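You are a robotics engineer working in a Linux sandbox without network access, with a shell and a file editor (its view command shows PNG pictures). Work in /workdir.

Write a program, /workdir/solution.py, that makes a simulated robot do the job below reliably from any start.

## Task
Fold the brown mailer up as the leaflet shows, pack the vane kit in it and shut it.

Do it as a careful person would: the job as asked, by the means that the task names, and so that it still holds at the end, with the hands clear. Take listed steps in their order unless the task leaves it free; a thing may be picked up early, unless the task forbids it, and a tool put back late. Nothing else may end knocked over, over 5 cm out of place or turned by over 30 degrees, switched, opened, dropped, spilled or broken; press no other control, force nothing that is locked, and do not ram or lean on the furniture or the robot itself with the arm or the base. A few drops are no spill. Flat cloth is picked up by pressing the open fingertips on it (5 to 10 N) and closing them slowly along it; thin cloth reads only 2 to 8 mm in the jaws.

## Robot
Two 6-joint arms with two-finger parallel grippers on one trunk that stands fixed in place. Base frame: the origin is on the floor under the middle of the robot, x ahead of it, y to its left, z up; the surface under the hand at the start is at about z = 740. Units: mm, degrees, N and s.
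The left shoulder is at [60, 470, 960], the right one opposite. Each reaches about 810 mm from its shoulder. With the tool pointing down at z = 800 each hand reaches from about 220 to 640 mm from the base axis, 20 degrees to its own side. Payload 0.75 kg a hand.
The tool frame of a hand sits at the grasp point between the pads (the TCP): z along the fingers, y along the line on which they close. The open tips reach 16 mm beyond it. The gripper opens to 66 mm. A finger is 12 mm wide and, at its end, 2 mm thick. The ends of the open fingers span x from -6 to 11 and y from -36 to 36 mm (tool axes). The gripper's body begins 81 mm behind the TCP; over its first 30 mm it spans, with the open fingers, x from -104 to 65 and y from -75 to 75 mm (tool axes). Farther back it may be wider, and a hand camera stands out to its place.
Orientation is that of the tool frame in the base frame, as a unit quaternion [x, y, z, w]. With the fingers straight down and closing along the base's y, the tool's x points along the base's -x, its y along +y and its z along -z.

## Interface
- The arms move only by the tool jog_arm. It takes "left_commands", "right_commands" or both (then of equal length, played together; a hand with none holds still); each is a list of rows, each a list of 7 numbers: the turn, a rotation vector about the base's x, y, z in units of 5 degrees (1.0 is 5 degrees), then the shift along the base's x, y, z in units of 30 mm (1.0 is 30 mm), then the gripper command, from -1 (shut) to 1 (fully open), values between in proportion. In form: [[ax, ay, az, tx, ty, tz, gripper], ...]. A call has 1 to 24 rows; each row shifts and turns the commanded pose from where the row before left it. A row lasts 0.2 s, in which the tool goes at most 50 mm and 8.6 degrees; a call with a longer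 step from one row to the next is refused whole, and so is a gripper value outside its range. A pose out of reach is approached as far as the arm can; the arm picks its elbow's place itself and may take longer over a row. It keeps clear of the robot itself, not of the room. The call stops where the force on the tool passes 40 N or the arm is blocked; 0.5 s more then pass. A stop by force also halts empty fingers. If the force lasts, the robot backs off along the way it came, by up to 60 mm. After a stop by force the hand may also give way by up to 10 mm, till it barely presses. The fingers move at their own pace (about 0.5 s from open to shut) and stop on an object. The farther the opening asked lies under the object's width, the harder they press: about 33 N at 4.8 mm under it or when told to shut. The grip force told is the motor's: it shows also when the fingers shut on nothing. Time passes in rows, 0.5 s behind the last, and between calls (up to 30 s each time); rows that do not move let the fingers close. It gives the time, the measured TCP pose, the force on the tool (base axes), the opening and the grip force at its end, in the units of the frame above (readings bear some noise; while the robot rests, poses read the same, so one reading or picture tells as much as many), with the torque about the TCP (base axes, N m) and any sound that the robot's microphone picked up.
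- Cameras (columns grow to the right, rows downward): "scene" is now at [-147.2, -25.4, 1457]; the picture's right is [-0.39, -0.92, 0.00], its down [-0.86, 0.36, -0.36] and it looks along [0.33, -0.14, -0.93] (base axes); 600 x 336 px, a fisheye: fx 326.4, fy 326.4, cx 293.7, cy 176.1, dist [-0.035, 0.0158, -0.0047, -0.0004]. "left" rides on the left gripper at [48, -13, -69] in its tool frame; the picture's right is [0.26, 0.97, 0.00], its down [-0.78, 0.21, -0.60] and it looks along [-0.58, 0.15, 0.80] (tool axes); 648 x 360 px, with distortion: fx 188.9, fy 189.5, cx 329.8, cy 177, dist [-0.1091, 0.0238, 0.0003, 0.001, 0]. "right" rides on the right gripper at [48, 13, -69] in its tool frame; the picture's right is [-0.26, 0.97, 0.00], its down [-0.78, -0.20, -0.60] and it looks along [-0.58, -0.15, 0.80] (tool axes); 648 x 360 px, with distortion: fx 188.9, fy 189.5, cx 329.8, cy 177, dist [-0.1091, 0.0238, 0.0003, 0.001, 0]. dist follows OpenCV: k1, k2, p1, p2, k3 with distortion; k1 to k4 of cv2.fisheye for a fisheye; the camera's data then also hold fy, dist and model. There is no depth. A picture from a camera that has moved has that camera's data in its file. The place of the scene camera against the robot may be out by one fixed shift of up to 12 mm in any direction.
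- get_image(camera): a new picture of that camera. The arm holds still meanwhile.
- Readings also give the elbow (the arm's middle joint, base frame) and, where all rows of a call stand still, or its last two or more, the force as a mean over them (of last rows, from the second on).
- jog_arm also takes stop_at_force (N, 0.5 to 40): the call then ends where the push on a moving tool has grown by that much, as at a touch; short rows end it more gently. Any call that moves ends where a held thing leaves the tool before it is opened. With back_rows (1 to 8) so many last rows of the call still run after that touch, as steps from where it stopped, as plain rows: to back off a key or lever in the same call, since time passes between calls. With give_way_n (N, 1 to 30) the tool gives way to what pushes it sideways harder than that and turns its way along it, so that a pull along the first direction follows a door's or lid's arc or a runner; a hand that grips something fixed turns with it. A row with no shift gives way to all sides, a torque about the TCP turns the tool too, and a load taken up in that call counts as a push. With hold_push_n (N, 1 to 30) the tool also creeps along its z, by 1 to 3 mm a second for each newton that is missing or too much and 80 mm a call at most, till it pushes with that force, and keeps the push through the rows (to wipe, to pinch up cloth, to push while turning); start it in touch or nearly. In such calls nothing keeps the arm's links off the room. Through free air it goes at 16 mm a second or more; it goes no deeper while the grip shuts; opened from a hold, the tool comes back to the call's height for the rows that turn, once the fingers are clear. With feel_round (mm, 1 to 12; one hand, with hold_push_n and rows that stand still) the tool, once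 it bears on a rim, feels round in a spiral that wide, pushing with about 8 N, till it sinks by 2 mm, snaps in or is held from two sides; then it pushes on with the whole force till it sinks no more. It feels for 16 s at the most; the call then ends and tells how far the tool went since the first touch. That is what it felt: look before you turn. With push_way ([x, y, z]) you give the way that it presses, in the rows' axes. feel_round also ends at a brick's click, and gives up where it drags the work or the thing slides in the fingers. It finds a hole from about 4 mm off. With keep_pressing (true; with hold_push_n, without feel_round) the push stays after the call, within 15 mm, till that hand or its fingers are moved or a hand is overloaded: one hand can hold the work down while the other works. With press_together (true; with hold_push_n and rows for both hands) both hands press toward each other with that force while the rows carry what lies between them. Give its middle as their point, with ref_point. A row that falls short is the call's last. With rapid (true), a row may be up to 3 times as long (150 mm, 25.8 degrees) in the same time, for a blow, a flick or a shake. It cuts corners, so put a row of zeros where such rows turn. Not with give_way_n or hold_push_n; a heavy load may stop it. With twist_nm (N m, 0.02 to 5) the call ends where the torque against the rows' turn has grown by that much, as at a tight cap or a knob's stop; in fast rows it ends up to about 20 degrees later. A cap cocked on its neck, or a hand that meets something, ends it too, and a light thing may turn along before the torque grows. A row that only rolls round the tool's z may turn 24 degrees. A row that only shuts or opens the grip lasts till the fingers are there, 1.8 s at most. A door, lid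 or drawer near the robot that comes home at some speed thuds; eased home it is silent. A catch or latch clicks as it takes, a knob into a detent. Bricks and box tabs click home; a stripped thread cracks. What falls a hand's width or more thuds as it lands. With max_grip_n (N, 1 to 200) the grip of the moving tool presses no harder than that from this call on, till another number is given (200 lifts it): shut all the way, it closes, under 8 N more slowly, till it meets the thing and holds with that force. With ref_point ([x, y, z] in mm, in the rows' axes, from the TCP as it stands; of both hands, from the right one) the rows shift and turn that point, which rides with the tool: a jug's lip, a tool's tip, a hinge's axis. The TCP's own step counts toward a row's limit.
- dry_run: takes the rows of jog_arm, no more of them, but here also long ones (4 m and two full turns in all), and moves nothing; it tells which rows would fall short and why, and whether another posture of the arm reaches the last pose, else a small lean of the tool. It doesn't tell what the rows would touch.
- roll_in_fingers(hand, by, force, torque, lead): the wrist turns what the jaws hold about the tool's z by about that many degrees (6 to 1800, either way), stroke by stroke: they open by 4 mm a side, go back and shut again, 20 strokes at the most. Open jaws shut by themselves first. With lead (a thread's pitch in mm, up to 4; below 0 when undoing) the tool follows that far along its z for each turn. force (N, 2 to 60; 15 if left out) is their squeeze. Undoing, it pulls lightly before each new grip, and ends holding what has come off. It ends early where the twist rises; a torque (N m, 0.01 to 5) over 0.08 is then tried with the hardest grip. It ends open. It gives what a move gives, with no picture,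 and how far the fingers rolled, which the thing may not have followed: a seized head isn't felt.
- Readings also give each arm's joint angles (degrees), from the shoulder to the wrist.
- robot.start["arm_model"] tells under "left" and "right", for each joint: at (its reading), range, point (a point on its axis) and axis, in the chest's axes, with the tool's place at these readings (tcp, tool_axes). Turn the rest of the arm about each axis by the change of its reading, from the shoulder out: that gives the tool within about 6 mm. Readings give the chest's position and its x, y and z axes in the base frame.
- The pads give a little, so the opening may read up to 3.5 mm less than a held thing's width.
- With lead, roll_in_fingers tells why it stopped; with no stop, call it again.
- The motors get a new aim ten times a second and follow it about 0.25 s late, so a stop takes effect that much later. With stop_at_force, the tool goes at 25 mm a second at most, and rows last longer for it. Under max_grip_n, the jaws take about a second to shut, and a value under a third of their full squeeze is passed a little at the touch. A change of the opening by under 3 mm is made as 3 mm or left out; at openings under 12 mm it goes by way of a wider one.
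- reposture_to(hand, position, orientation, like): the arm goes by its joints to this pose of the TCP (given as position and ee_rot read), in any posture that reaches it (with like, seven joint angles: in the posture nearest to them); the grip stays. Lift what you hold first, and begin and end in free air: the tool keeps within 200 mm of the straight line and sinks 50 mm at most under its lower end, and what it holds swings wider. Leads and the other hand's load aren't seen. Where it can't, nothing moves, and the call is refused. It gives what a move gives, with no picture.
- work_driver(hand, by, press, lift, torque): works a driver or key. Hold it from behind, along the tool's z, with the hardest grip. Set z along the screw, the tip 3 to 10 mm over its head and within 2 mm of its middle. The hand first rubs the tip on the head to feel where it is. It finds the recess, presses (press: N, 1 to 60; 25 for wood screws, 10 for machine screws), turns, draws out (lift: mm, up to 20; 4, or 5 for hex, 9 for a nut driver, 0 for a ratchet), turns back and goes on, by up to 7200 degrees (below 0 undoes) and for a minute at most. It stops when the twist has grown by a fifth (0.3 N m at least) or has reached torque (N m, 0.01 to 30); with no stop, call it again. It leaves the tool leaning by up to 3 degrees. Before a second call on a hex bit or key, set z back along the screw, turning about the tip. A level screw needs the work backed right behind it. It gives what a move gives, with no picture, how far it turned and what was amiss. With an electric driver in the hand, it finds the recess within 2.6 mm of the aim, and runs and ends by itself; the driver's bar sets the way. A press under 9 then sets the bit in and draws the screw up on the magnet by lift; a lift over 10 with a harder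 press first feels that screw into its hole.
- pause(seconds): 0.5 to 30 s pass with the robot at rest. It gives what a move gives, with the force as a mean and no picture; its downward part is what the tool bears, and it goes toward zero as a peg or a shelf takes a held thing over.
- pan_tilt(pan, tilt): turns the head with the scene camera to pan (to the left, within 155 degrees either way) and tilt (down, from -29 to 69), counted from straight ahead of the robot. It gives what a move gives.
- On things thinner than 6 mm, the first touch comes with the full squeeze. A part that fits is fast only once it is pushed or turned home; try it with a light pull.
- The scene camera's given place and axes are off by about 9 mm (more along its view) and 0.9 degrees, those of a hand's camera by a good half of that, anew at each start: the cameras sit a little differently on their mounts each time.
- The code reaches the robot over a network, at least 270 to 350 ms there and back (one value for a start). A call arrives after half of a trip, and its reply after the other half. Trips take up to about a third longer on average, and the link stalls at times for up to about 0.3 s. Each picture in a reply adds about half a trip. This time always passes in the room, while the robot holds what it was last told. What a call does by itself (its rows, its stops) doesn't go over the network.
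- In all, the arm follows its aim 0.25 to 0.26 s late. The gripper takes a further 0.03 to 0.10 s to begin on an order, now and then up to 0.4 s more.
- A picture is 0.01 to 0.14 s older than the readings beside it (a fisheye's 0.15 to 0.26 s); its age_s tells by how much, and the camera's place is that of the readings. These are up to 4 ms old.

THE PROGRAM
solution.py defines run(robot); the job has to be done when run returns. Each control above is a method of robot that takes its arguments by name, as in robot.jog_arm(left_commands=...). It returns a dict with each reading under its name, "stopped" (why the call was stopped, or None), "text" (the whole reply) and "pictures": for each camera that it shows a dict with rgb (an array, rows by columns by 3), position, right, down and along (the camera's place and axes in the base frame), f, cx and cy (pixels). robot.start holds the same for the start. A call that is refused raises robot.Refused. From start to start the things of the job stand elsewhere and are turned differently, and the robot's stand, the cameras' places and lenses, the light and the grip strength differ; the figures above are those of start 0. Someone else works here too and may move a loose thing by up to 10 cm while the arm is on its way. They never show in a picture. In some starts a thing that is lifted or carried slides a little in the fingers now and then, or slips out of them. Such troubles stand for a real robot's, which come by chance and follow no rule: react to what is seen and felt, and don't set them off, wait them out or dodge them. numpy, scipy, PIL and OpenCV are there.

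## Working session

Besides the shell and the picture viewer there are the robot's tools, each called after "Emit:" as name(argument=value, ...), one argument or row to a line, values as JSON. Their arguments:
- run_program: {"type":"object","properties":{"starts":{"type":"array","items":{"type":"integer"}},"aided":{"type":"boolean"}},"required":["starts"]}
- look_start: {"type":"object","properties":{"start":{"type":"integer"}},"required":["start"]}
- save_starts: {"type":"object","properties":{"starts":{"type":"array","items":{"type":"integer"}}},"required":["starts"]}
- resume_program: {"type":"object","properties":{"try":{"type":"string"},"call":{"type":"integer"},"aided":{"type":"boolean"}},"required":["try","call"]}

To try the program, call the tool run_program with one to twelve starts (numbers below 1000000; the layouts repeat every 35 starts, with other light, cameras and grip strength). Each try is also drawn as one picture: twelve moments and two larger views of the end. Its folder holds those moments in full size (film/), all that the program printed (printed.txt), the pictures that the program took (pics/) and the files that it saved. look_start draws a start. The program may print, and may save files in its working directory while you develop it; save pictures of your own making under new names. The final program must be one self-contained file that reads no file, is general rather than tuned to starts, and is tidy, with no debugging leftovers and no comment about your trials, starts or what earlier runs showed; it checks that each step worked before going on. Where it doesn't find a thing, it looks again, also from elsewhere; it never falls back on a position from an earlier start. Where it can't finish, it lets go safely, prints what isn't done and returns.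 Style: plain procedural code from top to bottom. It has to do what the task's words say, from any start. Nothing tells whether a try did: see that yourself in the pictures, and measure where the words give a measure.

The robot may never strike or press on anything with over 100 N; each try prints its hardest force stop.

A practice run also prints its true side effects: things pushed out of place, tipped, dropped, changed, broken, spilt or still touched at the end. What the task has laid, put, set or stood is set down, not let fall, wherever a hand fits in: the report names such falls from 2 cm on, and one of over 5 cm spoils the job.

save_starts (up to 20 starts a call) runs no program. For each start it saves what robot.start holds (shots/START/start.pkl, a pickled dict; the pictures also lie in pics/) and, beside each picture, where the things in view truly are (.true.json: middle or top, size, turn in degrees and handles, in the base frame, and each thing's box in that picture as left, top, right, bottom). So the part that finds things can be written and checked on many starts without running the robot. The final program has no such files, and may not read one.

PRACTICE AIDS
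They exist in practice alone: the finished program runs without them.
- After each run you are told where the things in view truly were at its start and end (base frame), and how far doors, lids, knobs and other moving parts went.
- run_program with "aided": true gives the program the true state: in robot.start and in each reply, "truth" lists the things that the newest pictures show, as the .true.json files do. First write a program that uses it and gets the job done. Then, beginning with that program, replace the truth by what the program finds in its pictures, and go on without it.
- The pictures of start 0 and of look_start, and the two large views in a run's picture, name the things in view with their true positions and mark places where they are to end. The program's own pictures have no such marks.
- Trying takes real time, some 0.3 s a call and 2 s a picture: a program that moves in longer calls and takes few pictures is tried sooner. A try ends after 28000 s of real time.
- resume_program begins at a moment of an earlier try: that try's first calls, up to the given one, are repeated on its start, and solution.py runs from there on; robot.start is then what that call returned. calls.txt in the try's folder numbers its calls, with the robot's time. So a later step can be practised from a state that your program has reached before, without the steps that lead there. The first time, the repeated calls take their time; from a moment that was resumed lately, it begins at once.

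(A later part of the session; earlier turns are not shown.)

```bash
cd /workdir; ls; wc -l src/*; cat src/a_kin.py src/c_move.py
```

```text
__pycache__
all.py
cam.py
clear.py
d1.py
d2.py
dev.py
e1.py
e10.py
e11.py
e12.py
e13.py
e14.py
e15.py
e16.py
e17.py
e18.py
e19.py
e2.py
e20.py
e21.py
e22.py
e23.py
e3.py
e4.py
e5.py
e6.py
e6b.py
e7.py
e8.py
e9.py
ecommon.py
em.py
f1.py
f2.py
f3.py
fake.py
fit0.py
fit1.py
kin.py
lagv.py
lg.py
mk.sh
mont.py
off.py
ov.py
pe.py
pe2.py
pics
pr.py
runs
servo.py
servo2.py
shots
sm.py
solution.py
src
src_v1
start0
stiff.py
t1.py
t_blank.py
t_kit.py
tips.py
tips2.py
top.py
topall.py
tr.py
v
  161 src/a_kin.py
  319 src/b_see.py
  236 src/c_move.py
  176 src/d_prep.py
  203 src/e_fold.py
  101 src/f_ears.py
   99 src/g_sides.py
   71 src/h_pack.py
  106 src/i_lid.py
   53 src/j_run.py
   64 src/z_dev.py
 1589 total
import re
from collections import namedtuple

import numpy as np
import cv2
from scipy.ndimage import map_coordinates
from scipy.optimize import least_squares
from scipy.spatial.transform import Rotation

# ---------------------------------------------------------------- geometry

TABLE = 740.0
HANDS = ('left', 'right')
SIDE = {'left': 1.0, 'right': -1.0}
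OTHER = {'left': 'right', 'right': 'left'}
SENSE = {'left': np.array([-1, 1, 1, -1, 1, -1]), 'right': np.ones(6)}
UPPER_ARM, ELBOW_OFFSET, FOREARM, WRIST_TO_TCP = 300.0, 59.55, 300.0, 199.8
FLANGE = np.array([[0, 0, 1.0], [0, 1, 0], [-1, 0, 0]])
TIP = np.array([3.0, 0.0, 16.0])


def rx(a):
    c, s = np.cos(np.radians(a)), np.sin(np.radians(a))
    return np.array([[1, 0, 0], [0, c, -s], [0, s, c]])


def ry(a):
    c, s = np.cos(np.radians(a)), np.sin(np.radians(a))
    return np.array([[c, 0, s], [0, 1, 0], [-s, 0, c]])


def rz(a):
    c, s = np.cos(np.radians(a)), np.sin(np.radians(a))
    return np.array([[c, -s, 0], [s, c, 0], [0, 0, 1]])


def rotvec(R):
    return Rotation.from_matrix(R).as_rotvec(degrees=True)


def rotmat(v):
    return cv2.Rodrigues(np.radians(np.asarray(v, float)))[0]


def unit(v):
    v = np.asarray(v, float)
    return v / np.linalg.norm(v)


def wrap(a, span=360.0):
    return (a + span / 2) % span - span / 2


def shoulder(hand):
    return np.array([60.0, 470.0 * SIDE[hand], 960.0])


def forward(hand, q):
    """TCP place and axes for the six joint angles."""
    R = rz(q[0]) @ ry(q[1])
    p = shoulder(hand) + R @ [ELBOW_OFFSET, 0, UPPER_ARM]
    R = R @ ry(q[2] - 90)
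    p = p + R @ [FOREARM, 0, 0]
    R = R @ rx(q[3]) @ ry(q[4])
    return p + R @ [WRIST_TO_TCP, 0, 0], R @ rx(q[5]) @ FLANGE


def inverse(hand, p, R, near=None):
    """Joint angles for a TCP pose, elbow up, with the wrist bent forward or else as near as may be to given angles."""
    w = p - WRIST_TO_TCP * R[:, 2] - shoulder(hand)
    flat, far = np.hypot(w[0], w[1]), np.linalg.norm(w)
    upper = np.hypot(UPPER_ARM, ELBOW_OFFSET)
    skew = np.arctan2(ELBOW_OFFSET, UPPER_ARM)
    at_shoulder = np.arccos(np.clip((upper**2 + far**2 - FOREARM**2) / (2 * upper * far), -1, 1))
    at_elbow = np.arccos(np.clip((upper**2 + FOREARM**2 - far**2) / (2 * upper * FOREARM), -1, 1))
    arm = np.degrees([np.arctan2(w[1], w[0]), np.pi / 2 - np.arctan2(w[2], flat) - at_shoulder - skew,
                      np.pi - at_elbow + skew])
    M = (rz(arm[0]) @ ry(arm[1] + arm[2] - 90)).T @ R @ FLANGE.T
    wrist = np.degrees([np.arctan2(M[1, 0], -M[2, 0]), np.arccos(np.clip(M[0, 0], -1, 1)),
                        np.arctan2(M[0, 1], M[0, 2])])
    if near is not None:
        turns = [wrap(w - near[3:]) for w in (wrist, wrist * [1, -1, 1] + [180, 0, 180])]
        wrist = near[3:] + min(turns, key=np.linalg.norm)
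    return np.r_[arm, wrist]


# ---------------------------------------------------------------- the mailer
# Its own axes: x to the right along the front wall, y toward the lid, z up, origin under the base's middle.

CARD = 2.7
# Where the mailer is put (x, y and turn) to pry its front up, to break its back crease and for the rest; where the kit waits.
FIRST_PLACE = np.array([352.0, 0.0, -145.0])
SECOND_PLACE = np.array([327.0, -10.0, -113.0])
WORK_PLACE = np.array([378.0, 0.0, -90.0])
KIT_PLACE = np.array([470.0, -330.0])


def mailer_panels():
    """name -> (parent, point on the crease, axis of the crease, outline of the flat panel)"""
    def mirrored(half):
        return half + [(-x, y) for x, y in half[::-1]]

    panels = {
        'base': (None, (0, 0), (1, 0), mirrored([(88.3, -52.5), (88.3, 52.5)])),
        'front': ('base', (0, -52.5), (-1, 0),
                  mirrored([(4, -95.5), (9, -100), (11, -105.4), (84.9, -105.4), (84.9, -52.5)])),
        'back': ('base', (0, 52.5), (1, 0), mirrored([(84.9, 52.5), (84.9, 105.4)])),
        'lid': ('back', (0, 105.4), (1, 0), mirrored([(77.1, 105.4), (77.1, 207)])),
        'tuck': ('lid', (0, 207), (1, 0), mirrored([(72, 207), (72, 233), (70.2, 241.3), (64.3, 249.3), (54.3, 253.5)])),
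    }
    ear = [(84.9, 55.5), (129.5, 55.5), (132.4, 58.3), (132.4, 88), (107, 102.3), (84.9, 103.3)]
    right = {
        'outer': ('base', 88.3, [(88.3, -54), (141.3, -54), (141.3, 54), (88.3, 54)]),
        'top': ('outer', 141.3, [(141.3, -50), (148.2, -49.8), (148.2, 49.8), (141.3, 50)]),
        'inner': ('top', 148.2, [(148.2, -49.8), (198.6, -46.6), (198.6, -36.5), (200.3, -35.5), (200.3, -20), (198.6, -19),
                                 (198.6, 19), (200.3, 20), (200.3, 35.5), (198.6, 36.5), (198.6, 46.6), (148.2, 49.8)]),
        'front ear': ('front', 84.9, [(x, -y) for x, y in ear[::-1]]),
        'back ear': ('back', 84.9, ear),
        'wing': ('lid', 77.1, [(77.1, 107.5), (83, 108.8), (95.3, 116.5), (106.6, 128.4), (120.2, 150.3), (120.2, 185.2),
                               (77.1, 200.5)]),
    }
    for side, s in (('left', -1), ('right', 1)):
        for name, (parent, x, outline) in right.items():
            parent = f'{side} {parent}' if parent in right else parent
            panels[f'{side} {name}'] = (parent, (s * x, 0), (0, -s), [(s * u, v) for u, v in outline[::s]])
    return panels


PANELS = mailer_panels()
CREASES = list(PANELS)[1:]


def panel_frames(angles, lying='base'):
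    """name -> (R, t) that take a point of the flat blank to its folded place, with one panel lying where it was."""
    frames = {'base': (np.eye(3), np.zeros(3))}
    for name, angle in zip(CREASES, angles):
        parent, point, axis, _ = PANELS[name]
        pivot = np.array([*point, CARD / 2])
        turn = rotmat(np.array([*axis, 0.0]) * angle)
        R, t = frames[parent]
        frames[name] = (R @ turn, R @ (pivot - turn @ pivot) + t)
    level, place = frames[lying]
    return {name: (level.T @ R, level.T @ (t - place)) for name, (R, t) in frames.items()}


def outline_samples(step=4.0):
    """Points along every panel's rim: panel number, flat place, outward direction, and whether it is clear of corners."""
    rows = []
    for k, (_, _, _, outline) in enumerate(PANELS.values()):
        corners = np.array(outline, float)
        for a, b in zip(corners, np.roll(corners, -1, 0)):
            length = np.linalg.norm(b - a)
            n = int(np.ceil(length / step))
            for i in range(n):
                rows.append([k, *(a + (b - a) * i / n), (b[1] - a[1]) / length, (a[0] - b[0]) / length, i > 0])
    rows = np.array(rows)
    return rows[:, 0].astype(int), rows[:, 1:3], rows[:, 3:5], rows[:, 5] > 0


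RIM_PANEL, RIM_PLACE, RIM_OUT, RIM_PLAIN = outline_samples()

# ---------------------------------------------------------------- moving
# A pose tells where the middle between the fingertips truly is, in the base frame, with the tool's axes, the grip
# and the force to push with. Each joint is sent ahead of its goal by its friction, in the way that it turns.

STIFFNESS = np.array([2.3, 3.0, 4.5, 1.0, 1.8, 0.7])
UP = np.array([0.0, 0.0, 1.0])
OPENING = 66.0

Pose = namedtuple('Pose', 'place axes grip push', defaults=(None, np.zeros(3)))


class Trouble(Exception):
    pass


def axes(heading, tilt=0.0, roll=0.0, lean=0.0):
    """Tool axes: the fingers point tilt degrees off straight down toward heading, and lean degrees to the left of it.
    With no roll they close across the heading and the camera looks along it."""
    return rz(heading) @ rx(lean) @ ry(-tilt) @ rz(roll) @ np.diag([-1.0, 1, -1])


def pose_of(hand, q):
    p, R = forward(hand, q + S['x'][JOINTS[hand]])
    return Pose(p + R @ TIP, R)


def tip_pose(hand):
    return pose_of(hand, joints(hand))


def goal_pose(hand):
    return pose_of(hand, S['goal'][hand])._replace(grip=S['grip'][hand], push=S['push'][hand])


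def joints_for(hand, pose, near=None):
    return inverse(hand, pose.place - pose.axes @ TIP, pose.axes, near) - S['x'][JOINTS[hand]]


def between(a, b, t):
    return Pose(a.place + (b.place - a.place) * t, rotmat(rotvec(b.axes @ a.axes.T) * t) @ a.axes)


def shifted(pose, by):
    return pose._replace(place=pose.place + by)


def levers(hand, q):
    """How far the fingertips go, in mm, for a degree of each joint."""
    return np.array([pose_of(hand, q + 0.01 * e).place - pose_of(hand, q).place for e in np.eye(6)]) / 0.01


def bend_for(hand, q, force):
    """How far each joint has to be sent past its place for the fingertips to push with this force."""
    return np.degrees(levers(hand, q)) / 1000 @ force / STIFFNESS if np.any(force) else np.zeros(6)


def go(robot, left=None, right=None, step=25.0, rest=0, **options):
    """Takes one hand or both through their poses, in step with each other, by at most step mm a row."""
    paths = {h: [goal_pose(h)] + list(p) for h, p in zip(HANDS, (left, right)) if p}
    length = max(len(p) for p in paths.values())
    aims = []
    for i in range(1, length):
        legs = {h: (p[min(i, len(p)) - 1], p[min(i, len(p) - 1)]) for h, p in paths.items()}
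        count = max(max(np.linalg.norm(b.place - a.place) / step, np.linalg.norm(b.push - a.push) / 5,
                        np.linalg.norm(rotvec(b.axes @ a.axes.T)) / min(7.5, 0.7 * step)) for a, b in legs.values())
        count = max(1, int(np.ceil(count - 0.05)))
        shares = np.arange(1, count + 1) / count
        if i == length - 1 and step > 12:
            shares = np.r_[shares[:-1], 1 - 0.3 / count, 1]
        grips = dict(S['grip'])
        for t in shares:
            for h, (a, b) in legs.items():
                q = joints_for(h, between(a, b, t), S['goal'][h])
                S['lead'][h] = np.clip(S['lead'][h] + (q - S['goal'][h]) / 0.12, -1, 1)
                S['goal'][h], S['push'][h] = q, a.push + (b.push - a.push) * t
                if b.grip is not None:
                    S['grip'][h] = grips[h] + (b.grip - grips[h]) * t
                S['sent'][h] = q - (S['trail'][h] * turning(h)).sum(0) + bend_for(h, q, S['push'][h])
            aims.append({h: (*forward(h, S['sent'][h]), S['grip'][h]) for h in paths})
    send(robot, aims + aims[-1:] * rest, options)
    for h in paths:
        if step > 12 and not np.any(S['push'][h]):
            learn_friction(h, 0.4)


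def send(robot, aims, options):
    """Turns aims into rows and plays them. A card that slides off a finger stops a call; the rest is played on."""
    hands = list(aims[0])
    while aims:
        rows, origins = [], []
        for i, aim in enumerate(aims):
            last = aims[i - 1] if i else S['aim']
            steps = {h: np.r_[rotvec(aim[h][1] @ last[h][1].T) / 5, (aim[h][0] - last[h][0]) / 30] for h in hands}
            parts = max(int(max(np.linalg.norm(s[:3]) / 1.7, np.linalg.norm(s[3:]) / 1.65)) + 1 for s in steps.values())
            if len(rows) + parts > 24 or (len(rows) > 12 and len(aims) > 24 and len(aims) - i < 5):
                break
            rows += [{h: [*(steps[h] / parts).round(6).tolist(), float(aim[h][2])] for h in hands}] * parts
            origins += [i] * parts
        S['reply'] = robot.jog_arm(**{h + '_commands': [row[h] for row in rows] for h in hands}, **options)
        S['clicks'] += ' '.join(re.findall('heard:.*', S['reply']['text'])).count('click')
        fault = S['reply']['stopped'] or next((line for line in S['reply']['text'].splitlines() if 'out of reach' in line), None)
        slipped = fault and re.search(r'row (\d+).*held thing left', S['reply']['text'])
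        if slipped:
            S['aim'].update({h: reading(h) for h in hands})
            aims = aims[origins[int(slipped[1]) - 1]:]
        elif fault:
            for h in hands:
                rest_where_it_is(h)
            raise Trouble(str(fault))
        else:
            S['aim'].update({h: aim[:2] for h, aim in aims[origins[-1]].items()})
            aims = aims[origins[-1] + 1:]


def rest_where_it_is(hand):
    S['aim'][hand] = reading(hand)
    S['goal'][hand] = S['sent'][hand] = joints(hand)
    S['lead'][hand], S['push'][hand] = np.zeros(6), np.zeros(3)


def turning(hand):
    """For each joint, how far it has last turned backward and forward, as shares of one."""
    return (1 + np.outer([-1, 1], S['lead'][hand])) / 2


def learn_friction(hand, gain):
    """After a move through free air, what each joint trails its command by tells its friction and sag."""
    news = np.clip(joints(hand) - S['sent'][hand] - S['trail'][hand], -1.2, 1.2)
    S['trail'][hand] = S['trail'][hand] + gain * news * (turning(hand) > 0.95)


def move(robot, hand, poses, **options):
    go(robot, **{hand: poses}, **options)


def settle(robot, hand, within=2.2, tries=2):
    """Works off what a hand in free air is away from its goal by."""
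    goal = goal_pose(hand)
    for _ in range(tries):
        if np.linalg.norm(tip_pose(hand).place - goal.place) < within:
            return
        learn_friction(hand, 1.0)
        S['goal'][hand] = joints(hand)
        move(robot, hand, [goal], step=5)


def bear_down(robot, hand, most):
    """Changes the downward push of a hand that bears on something so that it comes to the height of its goal."""
    goal, q = goal_pose(hand), S['goal'][hand]
    high = tip_pose(hand).place[2] - goal.place[2]
    if abs(high) > 1.5:
        give = levers(hand, q)[:, 2] @ bend_for(hand, q, UP)
        move(robot, hand, [goal._replace(push=-UP * np.clip(0.9 * high / give - goal.push[2], 0, most))], step=5)


def wait(robot, seconds):
    S['reply'] = robot.pause(seconds=seconds)


def feel(hand, least, most, what):
    """Makes sure that the jaws hold something of this thickness."""
    if not least <= width(hand) <= most:
        raise Trouble(f'{what} is not in the jaws')


def posture_for(hand, poses, wrist=0):
    """Joint angles at the first pose, with the wrist bent the way that leaves its joints room through all of them."""
    choices = []
    for flip in [wrist] if wrist else (1, -1):
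        q = joints_for(hand, poses[0])
        way = [np.r_[q[:3], wrap(q[3:] * [1, flip, 1] + np.array([90, 0, 90]) * (1 - flip))]]
        for a, b in zip(poses, poses[1:]):
            for t in (0.25, 0.5, 0.75, 1):
                way.append(joints_for(hand, between(a, b, t), way[-1]))
        room = ([175, 115, 175] - np.abs(np.array(way)[:, 3:] - [0, 10, 0])).min()
        choices.append((min(room, 10), way[0][4] * S['goal'][hand][4] > 0, flip, way[0]))
    return max(choices)[-1]


def reposture(robot, hand, q):
    p, R = forward(hand, q)
    try:
        S['reply'] = robot.reposture_to(hand=hand, position=p.tolist(), orientation=Rotation.from_matrix(R).as_quat().tolist(),
                                        like=np.insert(q * SENSE[hand], 2, 0).tolist())
    except robot.Refused as refusal:
        raise Trouble(str(refusal))
    rest_where_it_is(hand)
    if S['reply']['stopped']:
        raise Trouble(S['reply']['stopped'])
    S['aim'][hand], S['goal'][hand], S['sent'][hand] = (p, R), q, q


def grip_for(opening):
    return opening / OPENING * 2 - 1


def home(hand):
    return Pose(np.array([330.0, 310.0 * SIDE[hand], TABLE + 230]), axes(-30 * SIDE[hand]), 1.0)


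def swing(hand, pose, end):
    """A way to a pose along which the joints turn evenly, so that none of them meets its end."""
    start, first = S['goal'][hand], goal_pose(hand)
    count = int(max(np.abs(end - start).max() / 7.0, np.linalg.norm(pose.place - first.place) / 35)) + 1
    way = [pose_of(hand, start + (end - start) * t)._replace(place=first.place + (pose.place - first.place) * t)
           for t in np.arange(1, count) / count]
    return [p._replace(grip=pose.grip) for p in way] + [pose]


def travel(robot, then=(), wrist=0, **poses):
    """Takes hands through free air to these poses, ready for the ones that follow.
    A wrist that has to bend the other way does so out at the side."""
    ways = {}
    for hand, pose in poses.items():
        end = posture_for(hand, [pose, *then], wrist)
        if end[4] * S['goal'][hand][4] < 0:
            aside = joints_for(hand, home(hand))[:3]
            if np.abs(S['goal'][hand][:3] - aside).max() > 5:
                there = np.r_[aside, S['goal'][hand][3:]]
                move(robot, hand, swing(hand, pose_of(hand, there), there), step=40)
            reposture(robot, hand, np.r_[aside, end[3:]])
        ways[hand] = swing(hand, pose, end)
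    go(robot, **ways, step=40)


def backed(pose, by):
    """The pose drawn back along its fingers."""
    return shifted(pose, -by * pose.axes[:, 2])


def at(x, y, z, heading=0.0, tilt=0.0, roll=0.0, lean=0.0, grip=None, push=(0, 0, 0), finger=(0, 0, 0)):
    """A pose in the mailer's axes. With finger, the point meant lies that far along the jaws toward the given side."""
    origin, turn = mailer_pose()
    R = axes(heading, tilt, roll, lean)
    offset = R[:, 1] * np.sign(R[:, 1] @ finger) * np.linalg.norm(finger)
    return Pose(origin + turn @ ([x, y, z] - offset), turn @ R, grip, turn @ push)
```

```bash
cd /workdir; cat src/e_fold.py src/f_ears.py src/g_sides.py
```

```text
# ---------------------------------------------------------------- the front and the back

def inward(hand):
    """The heading of a hand that reaches in from its own side of the mailer."""
    return 90.0 - 90.0 * SIDE[hand]


def taken_along(pose, place):
    """The pose that goes with the mailer if that is put in another place."""
    turn = rz(place[2] - S['x'][PLACE][2])
    return pose._replace(place=np.r_[place[:2], TABLE] + turn @ (pose.place - mailer_pose()[0]), axes=turn @ pose.axes)


def caught_up(hand):
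    """The mailer has gone along with the hand that holds it, by as much as that is off its goal across the front wall."""
    across = mailer_pose()[1][:, 1]
    S['x'][PLACE][:2] += across[:2] * (across @ (tip_pose(hand).place - goal_pose(hand).place))


def carry(robot, hand, place):
    """The hand that holds the mailer takes it along the table to another place."""
    pose, start = goal_pose(hand), S['x'][PLACE].copy()
    way = [taken_along(pose, p)._replace(push=np.zeros(3)) for p in np.linspace(start, start + offset_from(place), 5)]
    move(robot, hand, way + [way[-1]._replace(push=pose.push)], step=10)
    S['x'][PLACE] = place
    may_have_moved(3, 3)
    feel(hand, 1, 8, 'the front wall')


def wall_pose(hand, name, turn, radius=40.0, lag=0.0, opening=CARD, touch=-4.0, push=0.0, rise=0.0, x=78.0, tilt=None):
    """A hand astride the front or back wall, with its fingertips at this radius from the crease. The hand may lag
    behind the wall's turn; its outer finger then meets the wall touch mm up from its tip. The base may rise from the back."""
    side = 1 if name == 'back' else -1
    tilt = tilt or 48.5 + 1.5 * side
    origin, frame = mailer_pose()
    wall, plane = [rx(side * (t - 90) - rise) for t in (turn, turn - lag)]
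    crease = [-SIDE[hand] * x, 52.5, CARD / 2] + rx(-rise) @ [0, 52.5 * (side - 1), 0]
    point = crease + wall @ [0, side * CARD / 2, radius + touch] + plane @ [0, -side * opening / 2, -touch]
    grip = grip_for(opening) if opening > 12 else -1.0
    return Pose(origin + frame @ point, frame @ plane @ axes(inward(hand), tilt), grip, -push * UP)


def pry_pose(tip, force=0.0, grip=None, opening=OPENING, drag=0.0):
    """The right hand with one fingertip on the base and the other beyond the front wall's edge, tipped over the first."""
    origin, frame = mailer_pose()
    inner = np.array([55, -52.5 + 8 - (OPENING - opening) / 2, CARD])
    return Pose(origin + frame @ (inner - rx(-tip)[:, 1] * opening / 2), frame @ rx(-tip) @ axes(180), grip,
                frame @ [0, drag, -force])


def catch_pose(turn, opening, gap=0.0, push=0.0):
    """The left hand with its outer finger under the front wall's edge."""
    pose = wall_pose('left', 'front', turn, lag=turn - 62, opening=opening, touch=13, push=push, x=60)
    return shifted(pose, -gap * mailer_pose()[1][:, 1])


def tipping():
    return [wall_pose('left', 'front', 62 - 0.35 * rise, push=2, rise=rise, x=60) for rise in np.linspace(0, 82, 8)]


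def overbending(hand, name, radius, x):
    """The hand turns a wall in its jaws till it leans over the base; then the wall swivels on between the fingertips."""
    way = []
    for turn in (75, 90, 105, 120, 129, 138, 146.5):
        lag = max(turn - 122, 0)
        pose = wall_pose(hand, name, turn, radius, lag, CARD + 10 * np.sin(np.radians(lag)), 0, (turn - 50) / 5.5, x=x)
        way.append(pose._replace(grip=-1.0))
    return way


def pry_edge(robot, deeper):
    """One right fingertip bears on the base; the other pinches the front wall's edge against it and takes it up by
    friction while the hand tips over. The hand first feels for the table and the base, to lie level with them.
    Tells whether the edge has come up."""
    lowest = []
    for tip, rise in ((-7, 5.3), (3, 0)):
        touch = shifted(pry_pose(tip, grip=1.0), rise * UP)
        move(robot, 'right', [shifted(touch, 3 * UP), touch, touch._replace(push=-5 * UP)], step=5)
        now = tip_pose('right')
        lowest.append(now.place[2] - abs(now.axes[2, 1]) * OPENING / 2)
    level = -1.8 - deeper - np.degrees((lowest[1] - lowest[0] - CARD) / OPENING)
    move(robot, 'right', [pry_pose(level, 5), pry_pose(level, 15)], step=3)
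    move(robot, 'right', [pry_pose(level, 15, grip_for(53))], rest=1, max_grip_n=10.5)
    span = width('right')
    move(robot, 'right', [pry_pose(tip, 15, opening=span, drag=3) for tip in [level, *np.linspace(level + 1, 16, 6)]], step=6)
    caught_up('right')
    return width('right') > 56


def catch_front(robot, deeper):
    """Gets the front wall into the left jaws, which wait beside its edge while the right hand pries that up."""
    flat, turn = angle('front') < 16, np.clip(angle('front'), 21, 62)
    later = [taken_along(p, SECOND_PLACE) for p in tipping()]
    later += [taken_along(p, WORK_PLACE) for p in overbending('left', 'front', 40, 60)]
    travel(robot, then=later, left=backed(catch_pose(turn + 1, 40, 11), 55))
    if flat:
        travel(robot, then=[pry_pose(0), pry_pose(30)], right=shifted(pry_pose(0, grip=1.0), 60 * UP))
    look(robot, 'left')
    if flat:
        look(robot, 'right')
        move(robot, 'right', [shifted(pry_pose(-7), 15 * UP)], step=15)
        settle(robot, 'right')
    move(robot, 'left', [catch_pose(turn + 1, 40, 11)], step=15)
    settle(robot, 'left')
    if flat and not pry_edge(robot, deeper):
        raise Trouble('the front wall slid off the fingertip')
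    move(robot, 'left', [catch_pose(turn, 16, 3), catch_pose(turn, 11)], rest=1, step=5)
    if flat:
        move(robot, 'right', [pry_pose(16, 3, 1.0, 64)], rest=2, max_grip_n=200)
        lift_off(robot, 'right', 60, 20)
    expect('front', 22, 8)
    feel('left', 1, 25, 'the front wall')
    move(robot, 'left', [catch_pose(t, CARD + (62 - t) / 5, push=4) for t in np.linspace(turn, 62, 5)[1:]], step=6)
    feel('left', 1, 8, 'the front wall')
    expect('front', 62, 3)
    go_home(robot, 'right')


def tip_base(robot):
    """The left hand tips the base up while the right hand holds the back wall down, which bends the back crease."""
    holder = at(55, 70, CARD + 2, 180, 35, -90, 30, grip=-1.0)
    travel(robot, then=[holder], right=shifted(holder, 60 * UP))
    press(robot, 18, right=holder)
    move(robot, 'left', tipping(), step=12)
    wait(robot, 8)
    move(robot, 'left', tipping()[:3:-1], step=15)
    lift_off(robot, 'right', 30, 30)
    go_home(robot, 'right')
    move(robot, 'left', tipping()[3::-1], step=15)
    expect('back', 38, 6)
    feel('left', 1, 8, 'the front wall')


def overbend(robot, hand, name, x):
    """Bends the wall that is in the jaws far past upright and keeps it there, so that it stays upright afterwards."""
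    move(robot, hand, overbending(hand, name, 44, x)[:2], step=10)
    feel(hand, 1, 6, f'the {name} wall')
    radius = tip_pose(hand).place[2] - TABLE - CARD / 2
    caught_up(hand)
    way = overbending(hand, name, radius, x)
    move(robot, hand, way[2:4], step=8)
    move(robot, hand, way[4:], step=6, rest=1, max_grip_n=13)
    for _ in range(2):
        bear_down(robot, hand, 24)
    wait(robot, 8)
    expect(name, 86, 5)
    feel(hand, 1, 14, f'the {name} wall')
    move(robot, hand, [p._replace(push=p.push / 3) for p in way[-2:1:-1]] + [wall_pose(hand, name, 92, radius, x=x)], step=10)
    move(robot, hand, [wall_pose(hand, name, 90, radius, x=x)._replace(grip=grip_for(28))], rest=1, max_grip_n=200)
    lift_off(robot, hand, 50, 20)
    may_have_moved(6, 3)


def grasp_wall(robot, hand, name, x):
    """Takes the end of a wall that has come up some way into the jaws."""
    def astride():
        return wall_pose(hand, name, angle(name), 46, lag=min(angle(name) - 52, 0), touch=8, x=x)

    travel(robot, then=overbending(hand, name, 40, x), **{hand: backed(astride(), 80)._replace(grip=grip_for(44))})
    look(robot, hand)
    move(robot, hand, [backed(astride(), d)._replace(grip=grip_for(44)) for d in (60, 0)], step=15)
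    settle(robot, hand)
    move(robot, hand, [astride()], rest=3)
    move(robot, hand, [wall_pose(hand, name, 62, 46, push=4, x=x)], step=8)
    feel(hand, 1, 8, f'the {name} wall')
    expect(name, 62, 3)


def raise_front(robot):
    """Stands the front wall up, and on the way uses it as a handle to break the back crease."""
    survey(robot, ['front'], ['back'])
    if angle('front') < 16:
        square_up(robot)
    if angle('front') < 55:
        S['pries'] = S.get('pries', -1) + 1
        catch_front(robot, (0.0, 0.4, -0.3, 0.7)[S['pries'] % 4])
    else:
        grasp_wall(robot, 'left', 'front', 60)
    for _ in range(3):
        if angle('back') < 25:
            carry(robot, 'left', SECOND_PLACE)
            look(robot, 'scene')
            tip_base(robot)
            carry(robot, 'left', WORK_PLACE)
            find_bend(take(robot, 'scene'), ['back'])
    if angle('back') < 25:
        raise Trouble('the back wall does not come up')
    if np.abs(offset_from(WORK_PLACE)).max() > 8:
        carry(robot, 'left', WORK_PLACE)
    look(robot, 'scene')
    overbend(robot, 'left', 'front', 60)


def raise_back(robot):
    survey(robot, ['back'])
    bring_back(robot)
    grasp_wall(robot, 'right', 'back', 76)
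    overbend(robot, 'right', 'back', 76)
    survey(robot, ['back'])
    if angle('back') < 72:
        raise Trouble('the back wall has sprung back')


# ---------------------------------------------------------------- the ears

def holding(hand, opening=CARD, turn=90.0, push=0.0):
    return wall_pose(hand, 'front', turn, 28, opening=CARD, push=push, x=36, tilt=38)._replace(grip=grip_for(opening))


def hold(robot, hand):
    """Takes the front wall deep in the jaws and bears down on it, which keeps the mailer still and that wall upright.
    A mailer that has strayed is taken back to its place."""
    turn = np.clip(angle('front'), 70, 90)
    travel(robot, then=[holding(hand)], **{hand: backed(holding(hand, 40, turn), 75)})
    look(robot, hand)
    move(robot, hand, [backed(holding(hand, 40, turn), 50), holding(hand, 30, turn)], step=15)
    settle(robot, hand)
    move(robot, hand, [holding(hand, 0, turn)], rest=1, max_grip_n=200)
    move(robot, hand, [holding(hand, 0, push=6)], step=6)
    feel(hand, 1, 5, 'the front wall')
    expect('front', 90, 1.5)
    if strayed(15, 5):
        carry(robot, hand, WORK_PLACE)


def let_go(robot, hand):
    move(robot, hand, [holding(hand, 0), holding(hand, 26)], rest=1)
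    move(robot, hand, [backed(holding(hand, 26), 55)], step=15)
    expect('front', 88, 3)
    may_have_moved(3, 2)


def strayed(mm, degrees):
    off = offset_from(WORK_PLACE)
    return np.hypot(*off[:2]) > mm or abs(off[2]) > degrees


def bring_back(robot):
    """Puts the half-folded mailer back where the hands reach round it, if it has strayed far."""
    if abs(offset_from(WORK_PLACE)[0]) > 45:
        hand = 'left' if S['x'][PLACE][1] > 0 else 'right'
        spot = at(0, -15, CARD + 1 + KIT[2] * ('kit' in S['done'])).place
        travel(robot, **{hand: fingertip(hand, spot + 110 * UP)})
        slide(robot, **{hand: np.linspace(spot, spot + [*offset_from(WORK_PLACE)[:2], 0], 5)})
        S['x'][PLACE][:2] = WORK_PLACE[:2]
        may_have_moved(10, 5)
        survey(robot)
    if strayed(25, 9):
        hold(robot, 'left')
        let_go(robot, 'left')
        survey(robot)


# a flap's turn; the sweeping fingertip's radius, distance from the flap and height over an ear's foot; swing, opening
SWEEP = ((0, 36, 15, 14, 28, 40), (0, 36, 4, 14, 28, 40), (25, 36, 3, 14, 20, 40), (55, 33, 4, 16, 8, 40), (90, 27, 3, 22, 0, 40),
         (115, 23, 2, 25, 0, 34), (135, 21, 1.5, 25, 0, 24), (155, 20, 1.5, 25, 0, 14), (172, 19, 1.5, 25, 0, 0))


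def flap_way(hand, flap):
    """One finger sweeps an ear or a wing round its crease while the other comes up behind the panel that it hangs on;
    then the jaws pinch both."""
    s, w = -SIDE[hand], -1 if flap == 'front ear' else 1
    way = []
    for turn, radius, off, height, swing, opening in SWEEP:
        crease, tilt = 84.9, 49 + min(turn, 90) / 15
        if flap == 'front ear':
            tilt, swing = 45, 0
        elif flap == 'wing':
            crease, tilt, radius, height = 77.1, 62, min(radius, 33), 112
        c, n = np.cos(np.radians(turn)), np.sin(np.radians(turn))
        x, y = crease + radius * c + off * n, 52.5 - radius * n + off * c
        way.append(at(s * x, w * y, height, inward(hand) + s * swing, tilt, grip=grip_for(opening),
                      finger=(0, -w * max(opening, 6) / 2, 0)))
    return way


def fold_flap(robot, hand, flap):
    """Folds an ear or a wing flat onto its panel, from where it springs back to a right angle."""
    name = f'{hand} {flap}'
    way = flap_way(hand, flap)
    travel(robot, then=way, **{hand: shifted(backed(way[0], 50), 20 * UP)})
    look(robot, hand)
    way = flap_way(hand, flap)
    move(robot, hand, [backed(way[0], 35), way[0]], step=15)
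    move(robot, hand, way[1:5], step=6)
    expect(name, 50, 25)
    move(robot, hand, way[5:], step=6)
    feel(hand, 2.7, 6, f'the {name}')
    S['done'].add(name)
    expect(name, 92, 6)
    move(robot, hand, way[-2:3:-1] + [backed(way[4], 25)], step=10)
    move(robot, hand, [backed(way[4], 60)])


def fold_ears(robot, hand):
    survey(robot)
    bring_back(robot)
    hold(robot, OTHER[hand])
    for flap in ('back ear', 'front ear'):
        if f'{hand} {flap}' not in S['done']:
            fold_flap(robot, hand, flap)
    let_go(robot, OTHER[hand])


# ---------------------------------------------------------------- the side walls

# outer wall, top and inner wall; the leading fingertip's place along the inner wall and off it; lean, opening, tilt
ROLL = ((15, 6, 5, 35, 15, 45, 0, 8), (32, 10, 9, 34, 7, 45, 0, 18), (52, 14, 12, 32, 3, 45, 0, 30),
        (72, 18, 16, 31, 3, 45, 20, 38), (88, 28, 16, 31, 3, 45, 44, 38), (90, 55, 15, 31, 4, 38, 48, 38),
        (90, 74, 16, 32, 4.5, 30, 50, 38), (90, 88, 32, 34, 4.5, 15, 46, 38), (90, 88, 57, 35, 3, 4, 34, 38))


def side_pose(hand, x, z, lean, opening, tilt):
    """A hand that closes across its side wall, with its leading fingertip at this place."""
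    origin, frame = mailer_pose()
    s = -SIDE[hand]
    turn = ry(s * lean)
    place = [s * x, tilt / 3, z] + turn @ [s * opening / 2, 0, 0]
    return Pose(origin + frame @ place, frame @ turn @ axes(90, tilt), grip_for(opening) if opening > 12 else -1.0)


def roll_way(hand):
    """One finger takes the side up and over the ears while the other comes to lie outside; then the jaws pinch it home."""
    way = []
    for outer, top, inner, along, off, *rest in ROLL:
        turns = np.radians(np.cumsum([outer, top, inner, -90]))
        x, z = [88.3, CARD / 2] + np.array([np.cos(turns), np.sin(turns)]) @ [53, 6.9, along, off]
        way.append(side_pose(hand, x, z, *rest))
    return way + [side_pose(hand, 68, 24, 0, 24, 38), side_pose(hand, 80.5, 25, 0, 9.5, 38)]


def heeled(hand, pose, degrees):
    """The pose of a hand that holds the mailer, when that is tipped over the base's edge on this hand's side."""
    origin, frame = mailer_pose()
    pivot = origin + frame @ [-SIDE[hand] * 88.3, 0, 0]
    turn = rotmat(-SIDE[hand] * degrees * frame[:, 1])
    return Pose(pivot + turn @ (pose.place - pivot), turn @ pose.axes, pose.grip)


def raise_side(robot, hand):
    """The holding hand heels the mailer over, so that the other gets its fingers under the flat side and takes it up."""
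    holder = OTHER[hand]
    travel(robot, then=roll_way(hand), **{hand: side_pose(hand, 235, 70, 45, 0, 0)})
    look(robot, hand)
    level, way = goal_pose(holder), roll_way(hand)
    go(robot, **{holder: [heeled(holder, level, d) for d in (0, 5, 10)],
                 hand: [side_pose(hand, 235, z, 45, 0, 0) for z in (50, 30, 13)]}, step=10)
    move(robot, hand, [side_pose(hand, 184, 13, 45, 0, 0)], step=10)
    move(robot, hand, way[:1], step=8)
    go(robot, **{holder: [heeled(holder, level, 5), level], hand: way[:2]}, step=8)
    move(robot, hand, way[2:-3], step=6)


def retake_side(robot, hand):
    """Gets the jaws round a side that has sprung half open, and stands it up again."""
    way = [side_pose(hand, *row, 38) for row in ((150, 110, 45, 66), (133, 75, 45, 66), (93, 75, 45, 66), (50, 84, 42, 62))]
    travel(robot, then=way + roll_way(hand)[6:], **{hand: way[0]})
    look(robot, hand)
    move(robot, hand, way[1:] + roll_way(hand)[6:-3], step=8)


def roll_side(robot, hand):
    """Rolls a side wall over its ears and pinches its inner wall in against them."""
    names = [f'{hand} {part}' for part in ('outer', 'top', 'inner')]
    survey(robot, names)
    if angle(names[0]) > 78:
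        return
    bring_back(robot)
    hold(robot, OTHER[hand])
    if angle(names[0]) < 25:
        raise_side(robot, hand)
    else:
        retake_side(robot, hand)
    way = roll_way(hand)
    move(robot, hand, way[-3:-1], step=6)
    move(robot, hand, way[-1:], step=4, rest=2)
    for name in names:
        expect(name, 90, 3)
    move(robot, hand, way[-1:], rest=1, max_grip_n=14)
    move(robot, hand, [way[-1]._replace(push=-12 * UP)], step=4)
    move(robot, hand, [way[-1], way[-1]._replace(grip=grip_for(26))], rest=2, max_grip_n=200)
    move(robot, hand, [shifted(goal_pose(hand), 60 * UP)])
    let_go(robot, OTHER[hand])
    survey(robot, names)
    if angle(names[0]) < 78:
        raise Trouble(f'the {hand} side wall has sprung open')


def seat_tabs(robot, hand):
    """Presses on a side wall's top till its tabs click into their slots."""
    s = -SIDE[hand]
    survey(robot)
    for y, force in ((-4, 24), (-4, 30), (6, 30), (-26, 30)):
        if S['clicks'] >= (2 if hand == 'left' else 4):
            return
        top = at(s * 83.5, y, 57, inward(hand), 4, 0, -16 * s, grip=-1.0)
        travel(robot, then=[top], **{hand: shifted(top, [-25, 0, 50])})
        press(robot, force, **{hand: top})
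        wait(robot, 2)
        lift_off(robot, hand, 40, 0)
    raise Trouble(f'the tabs of the {hand} side wall do not click')
```

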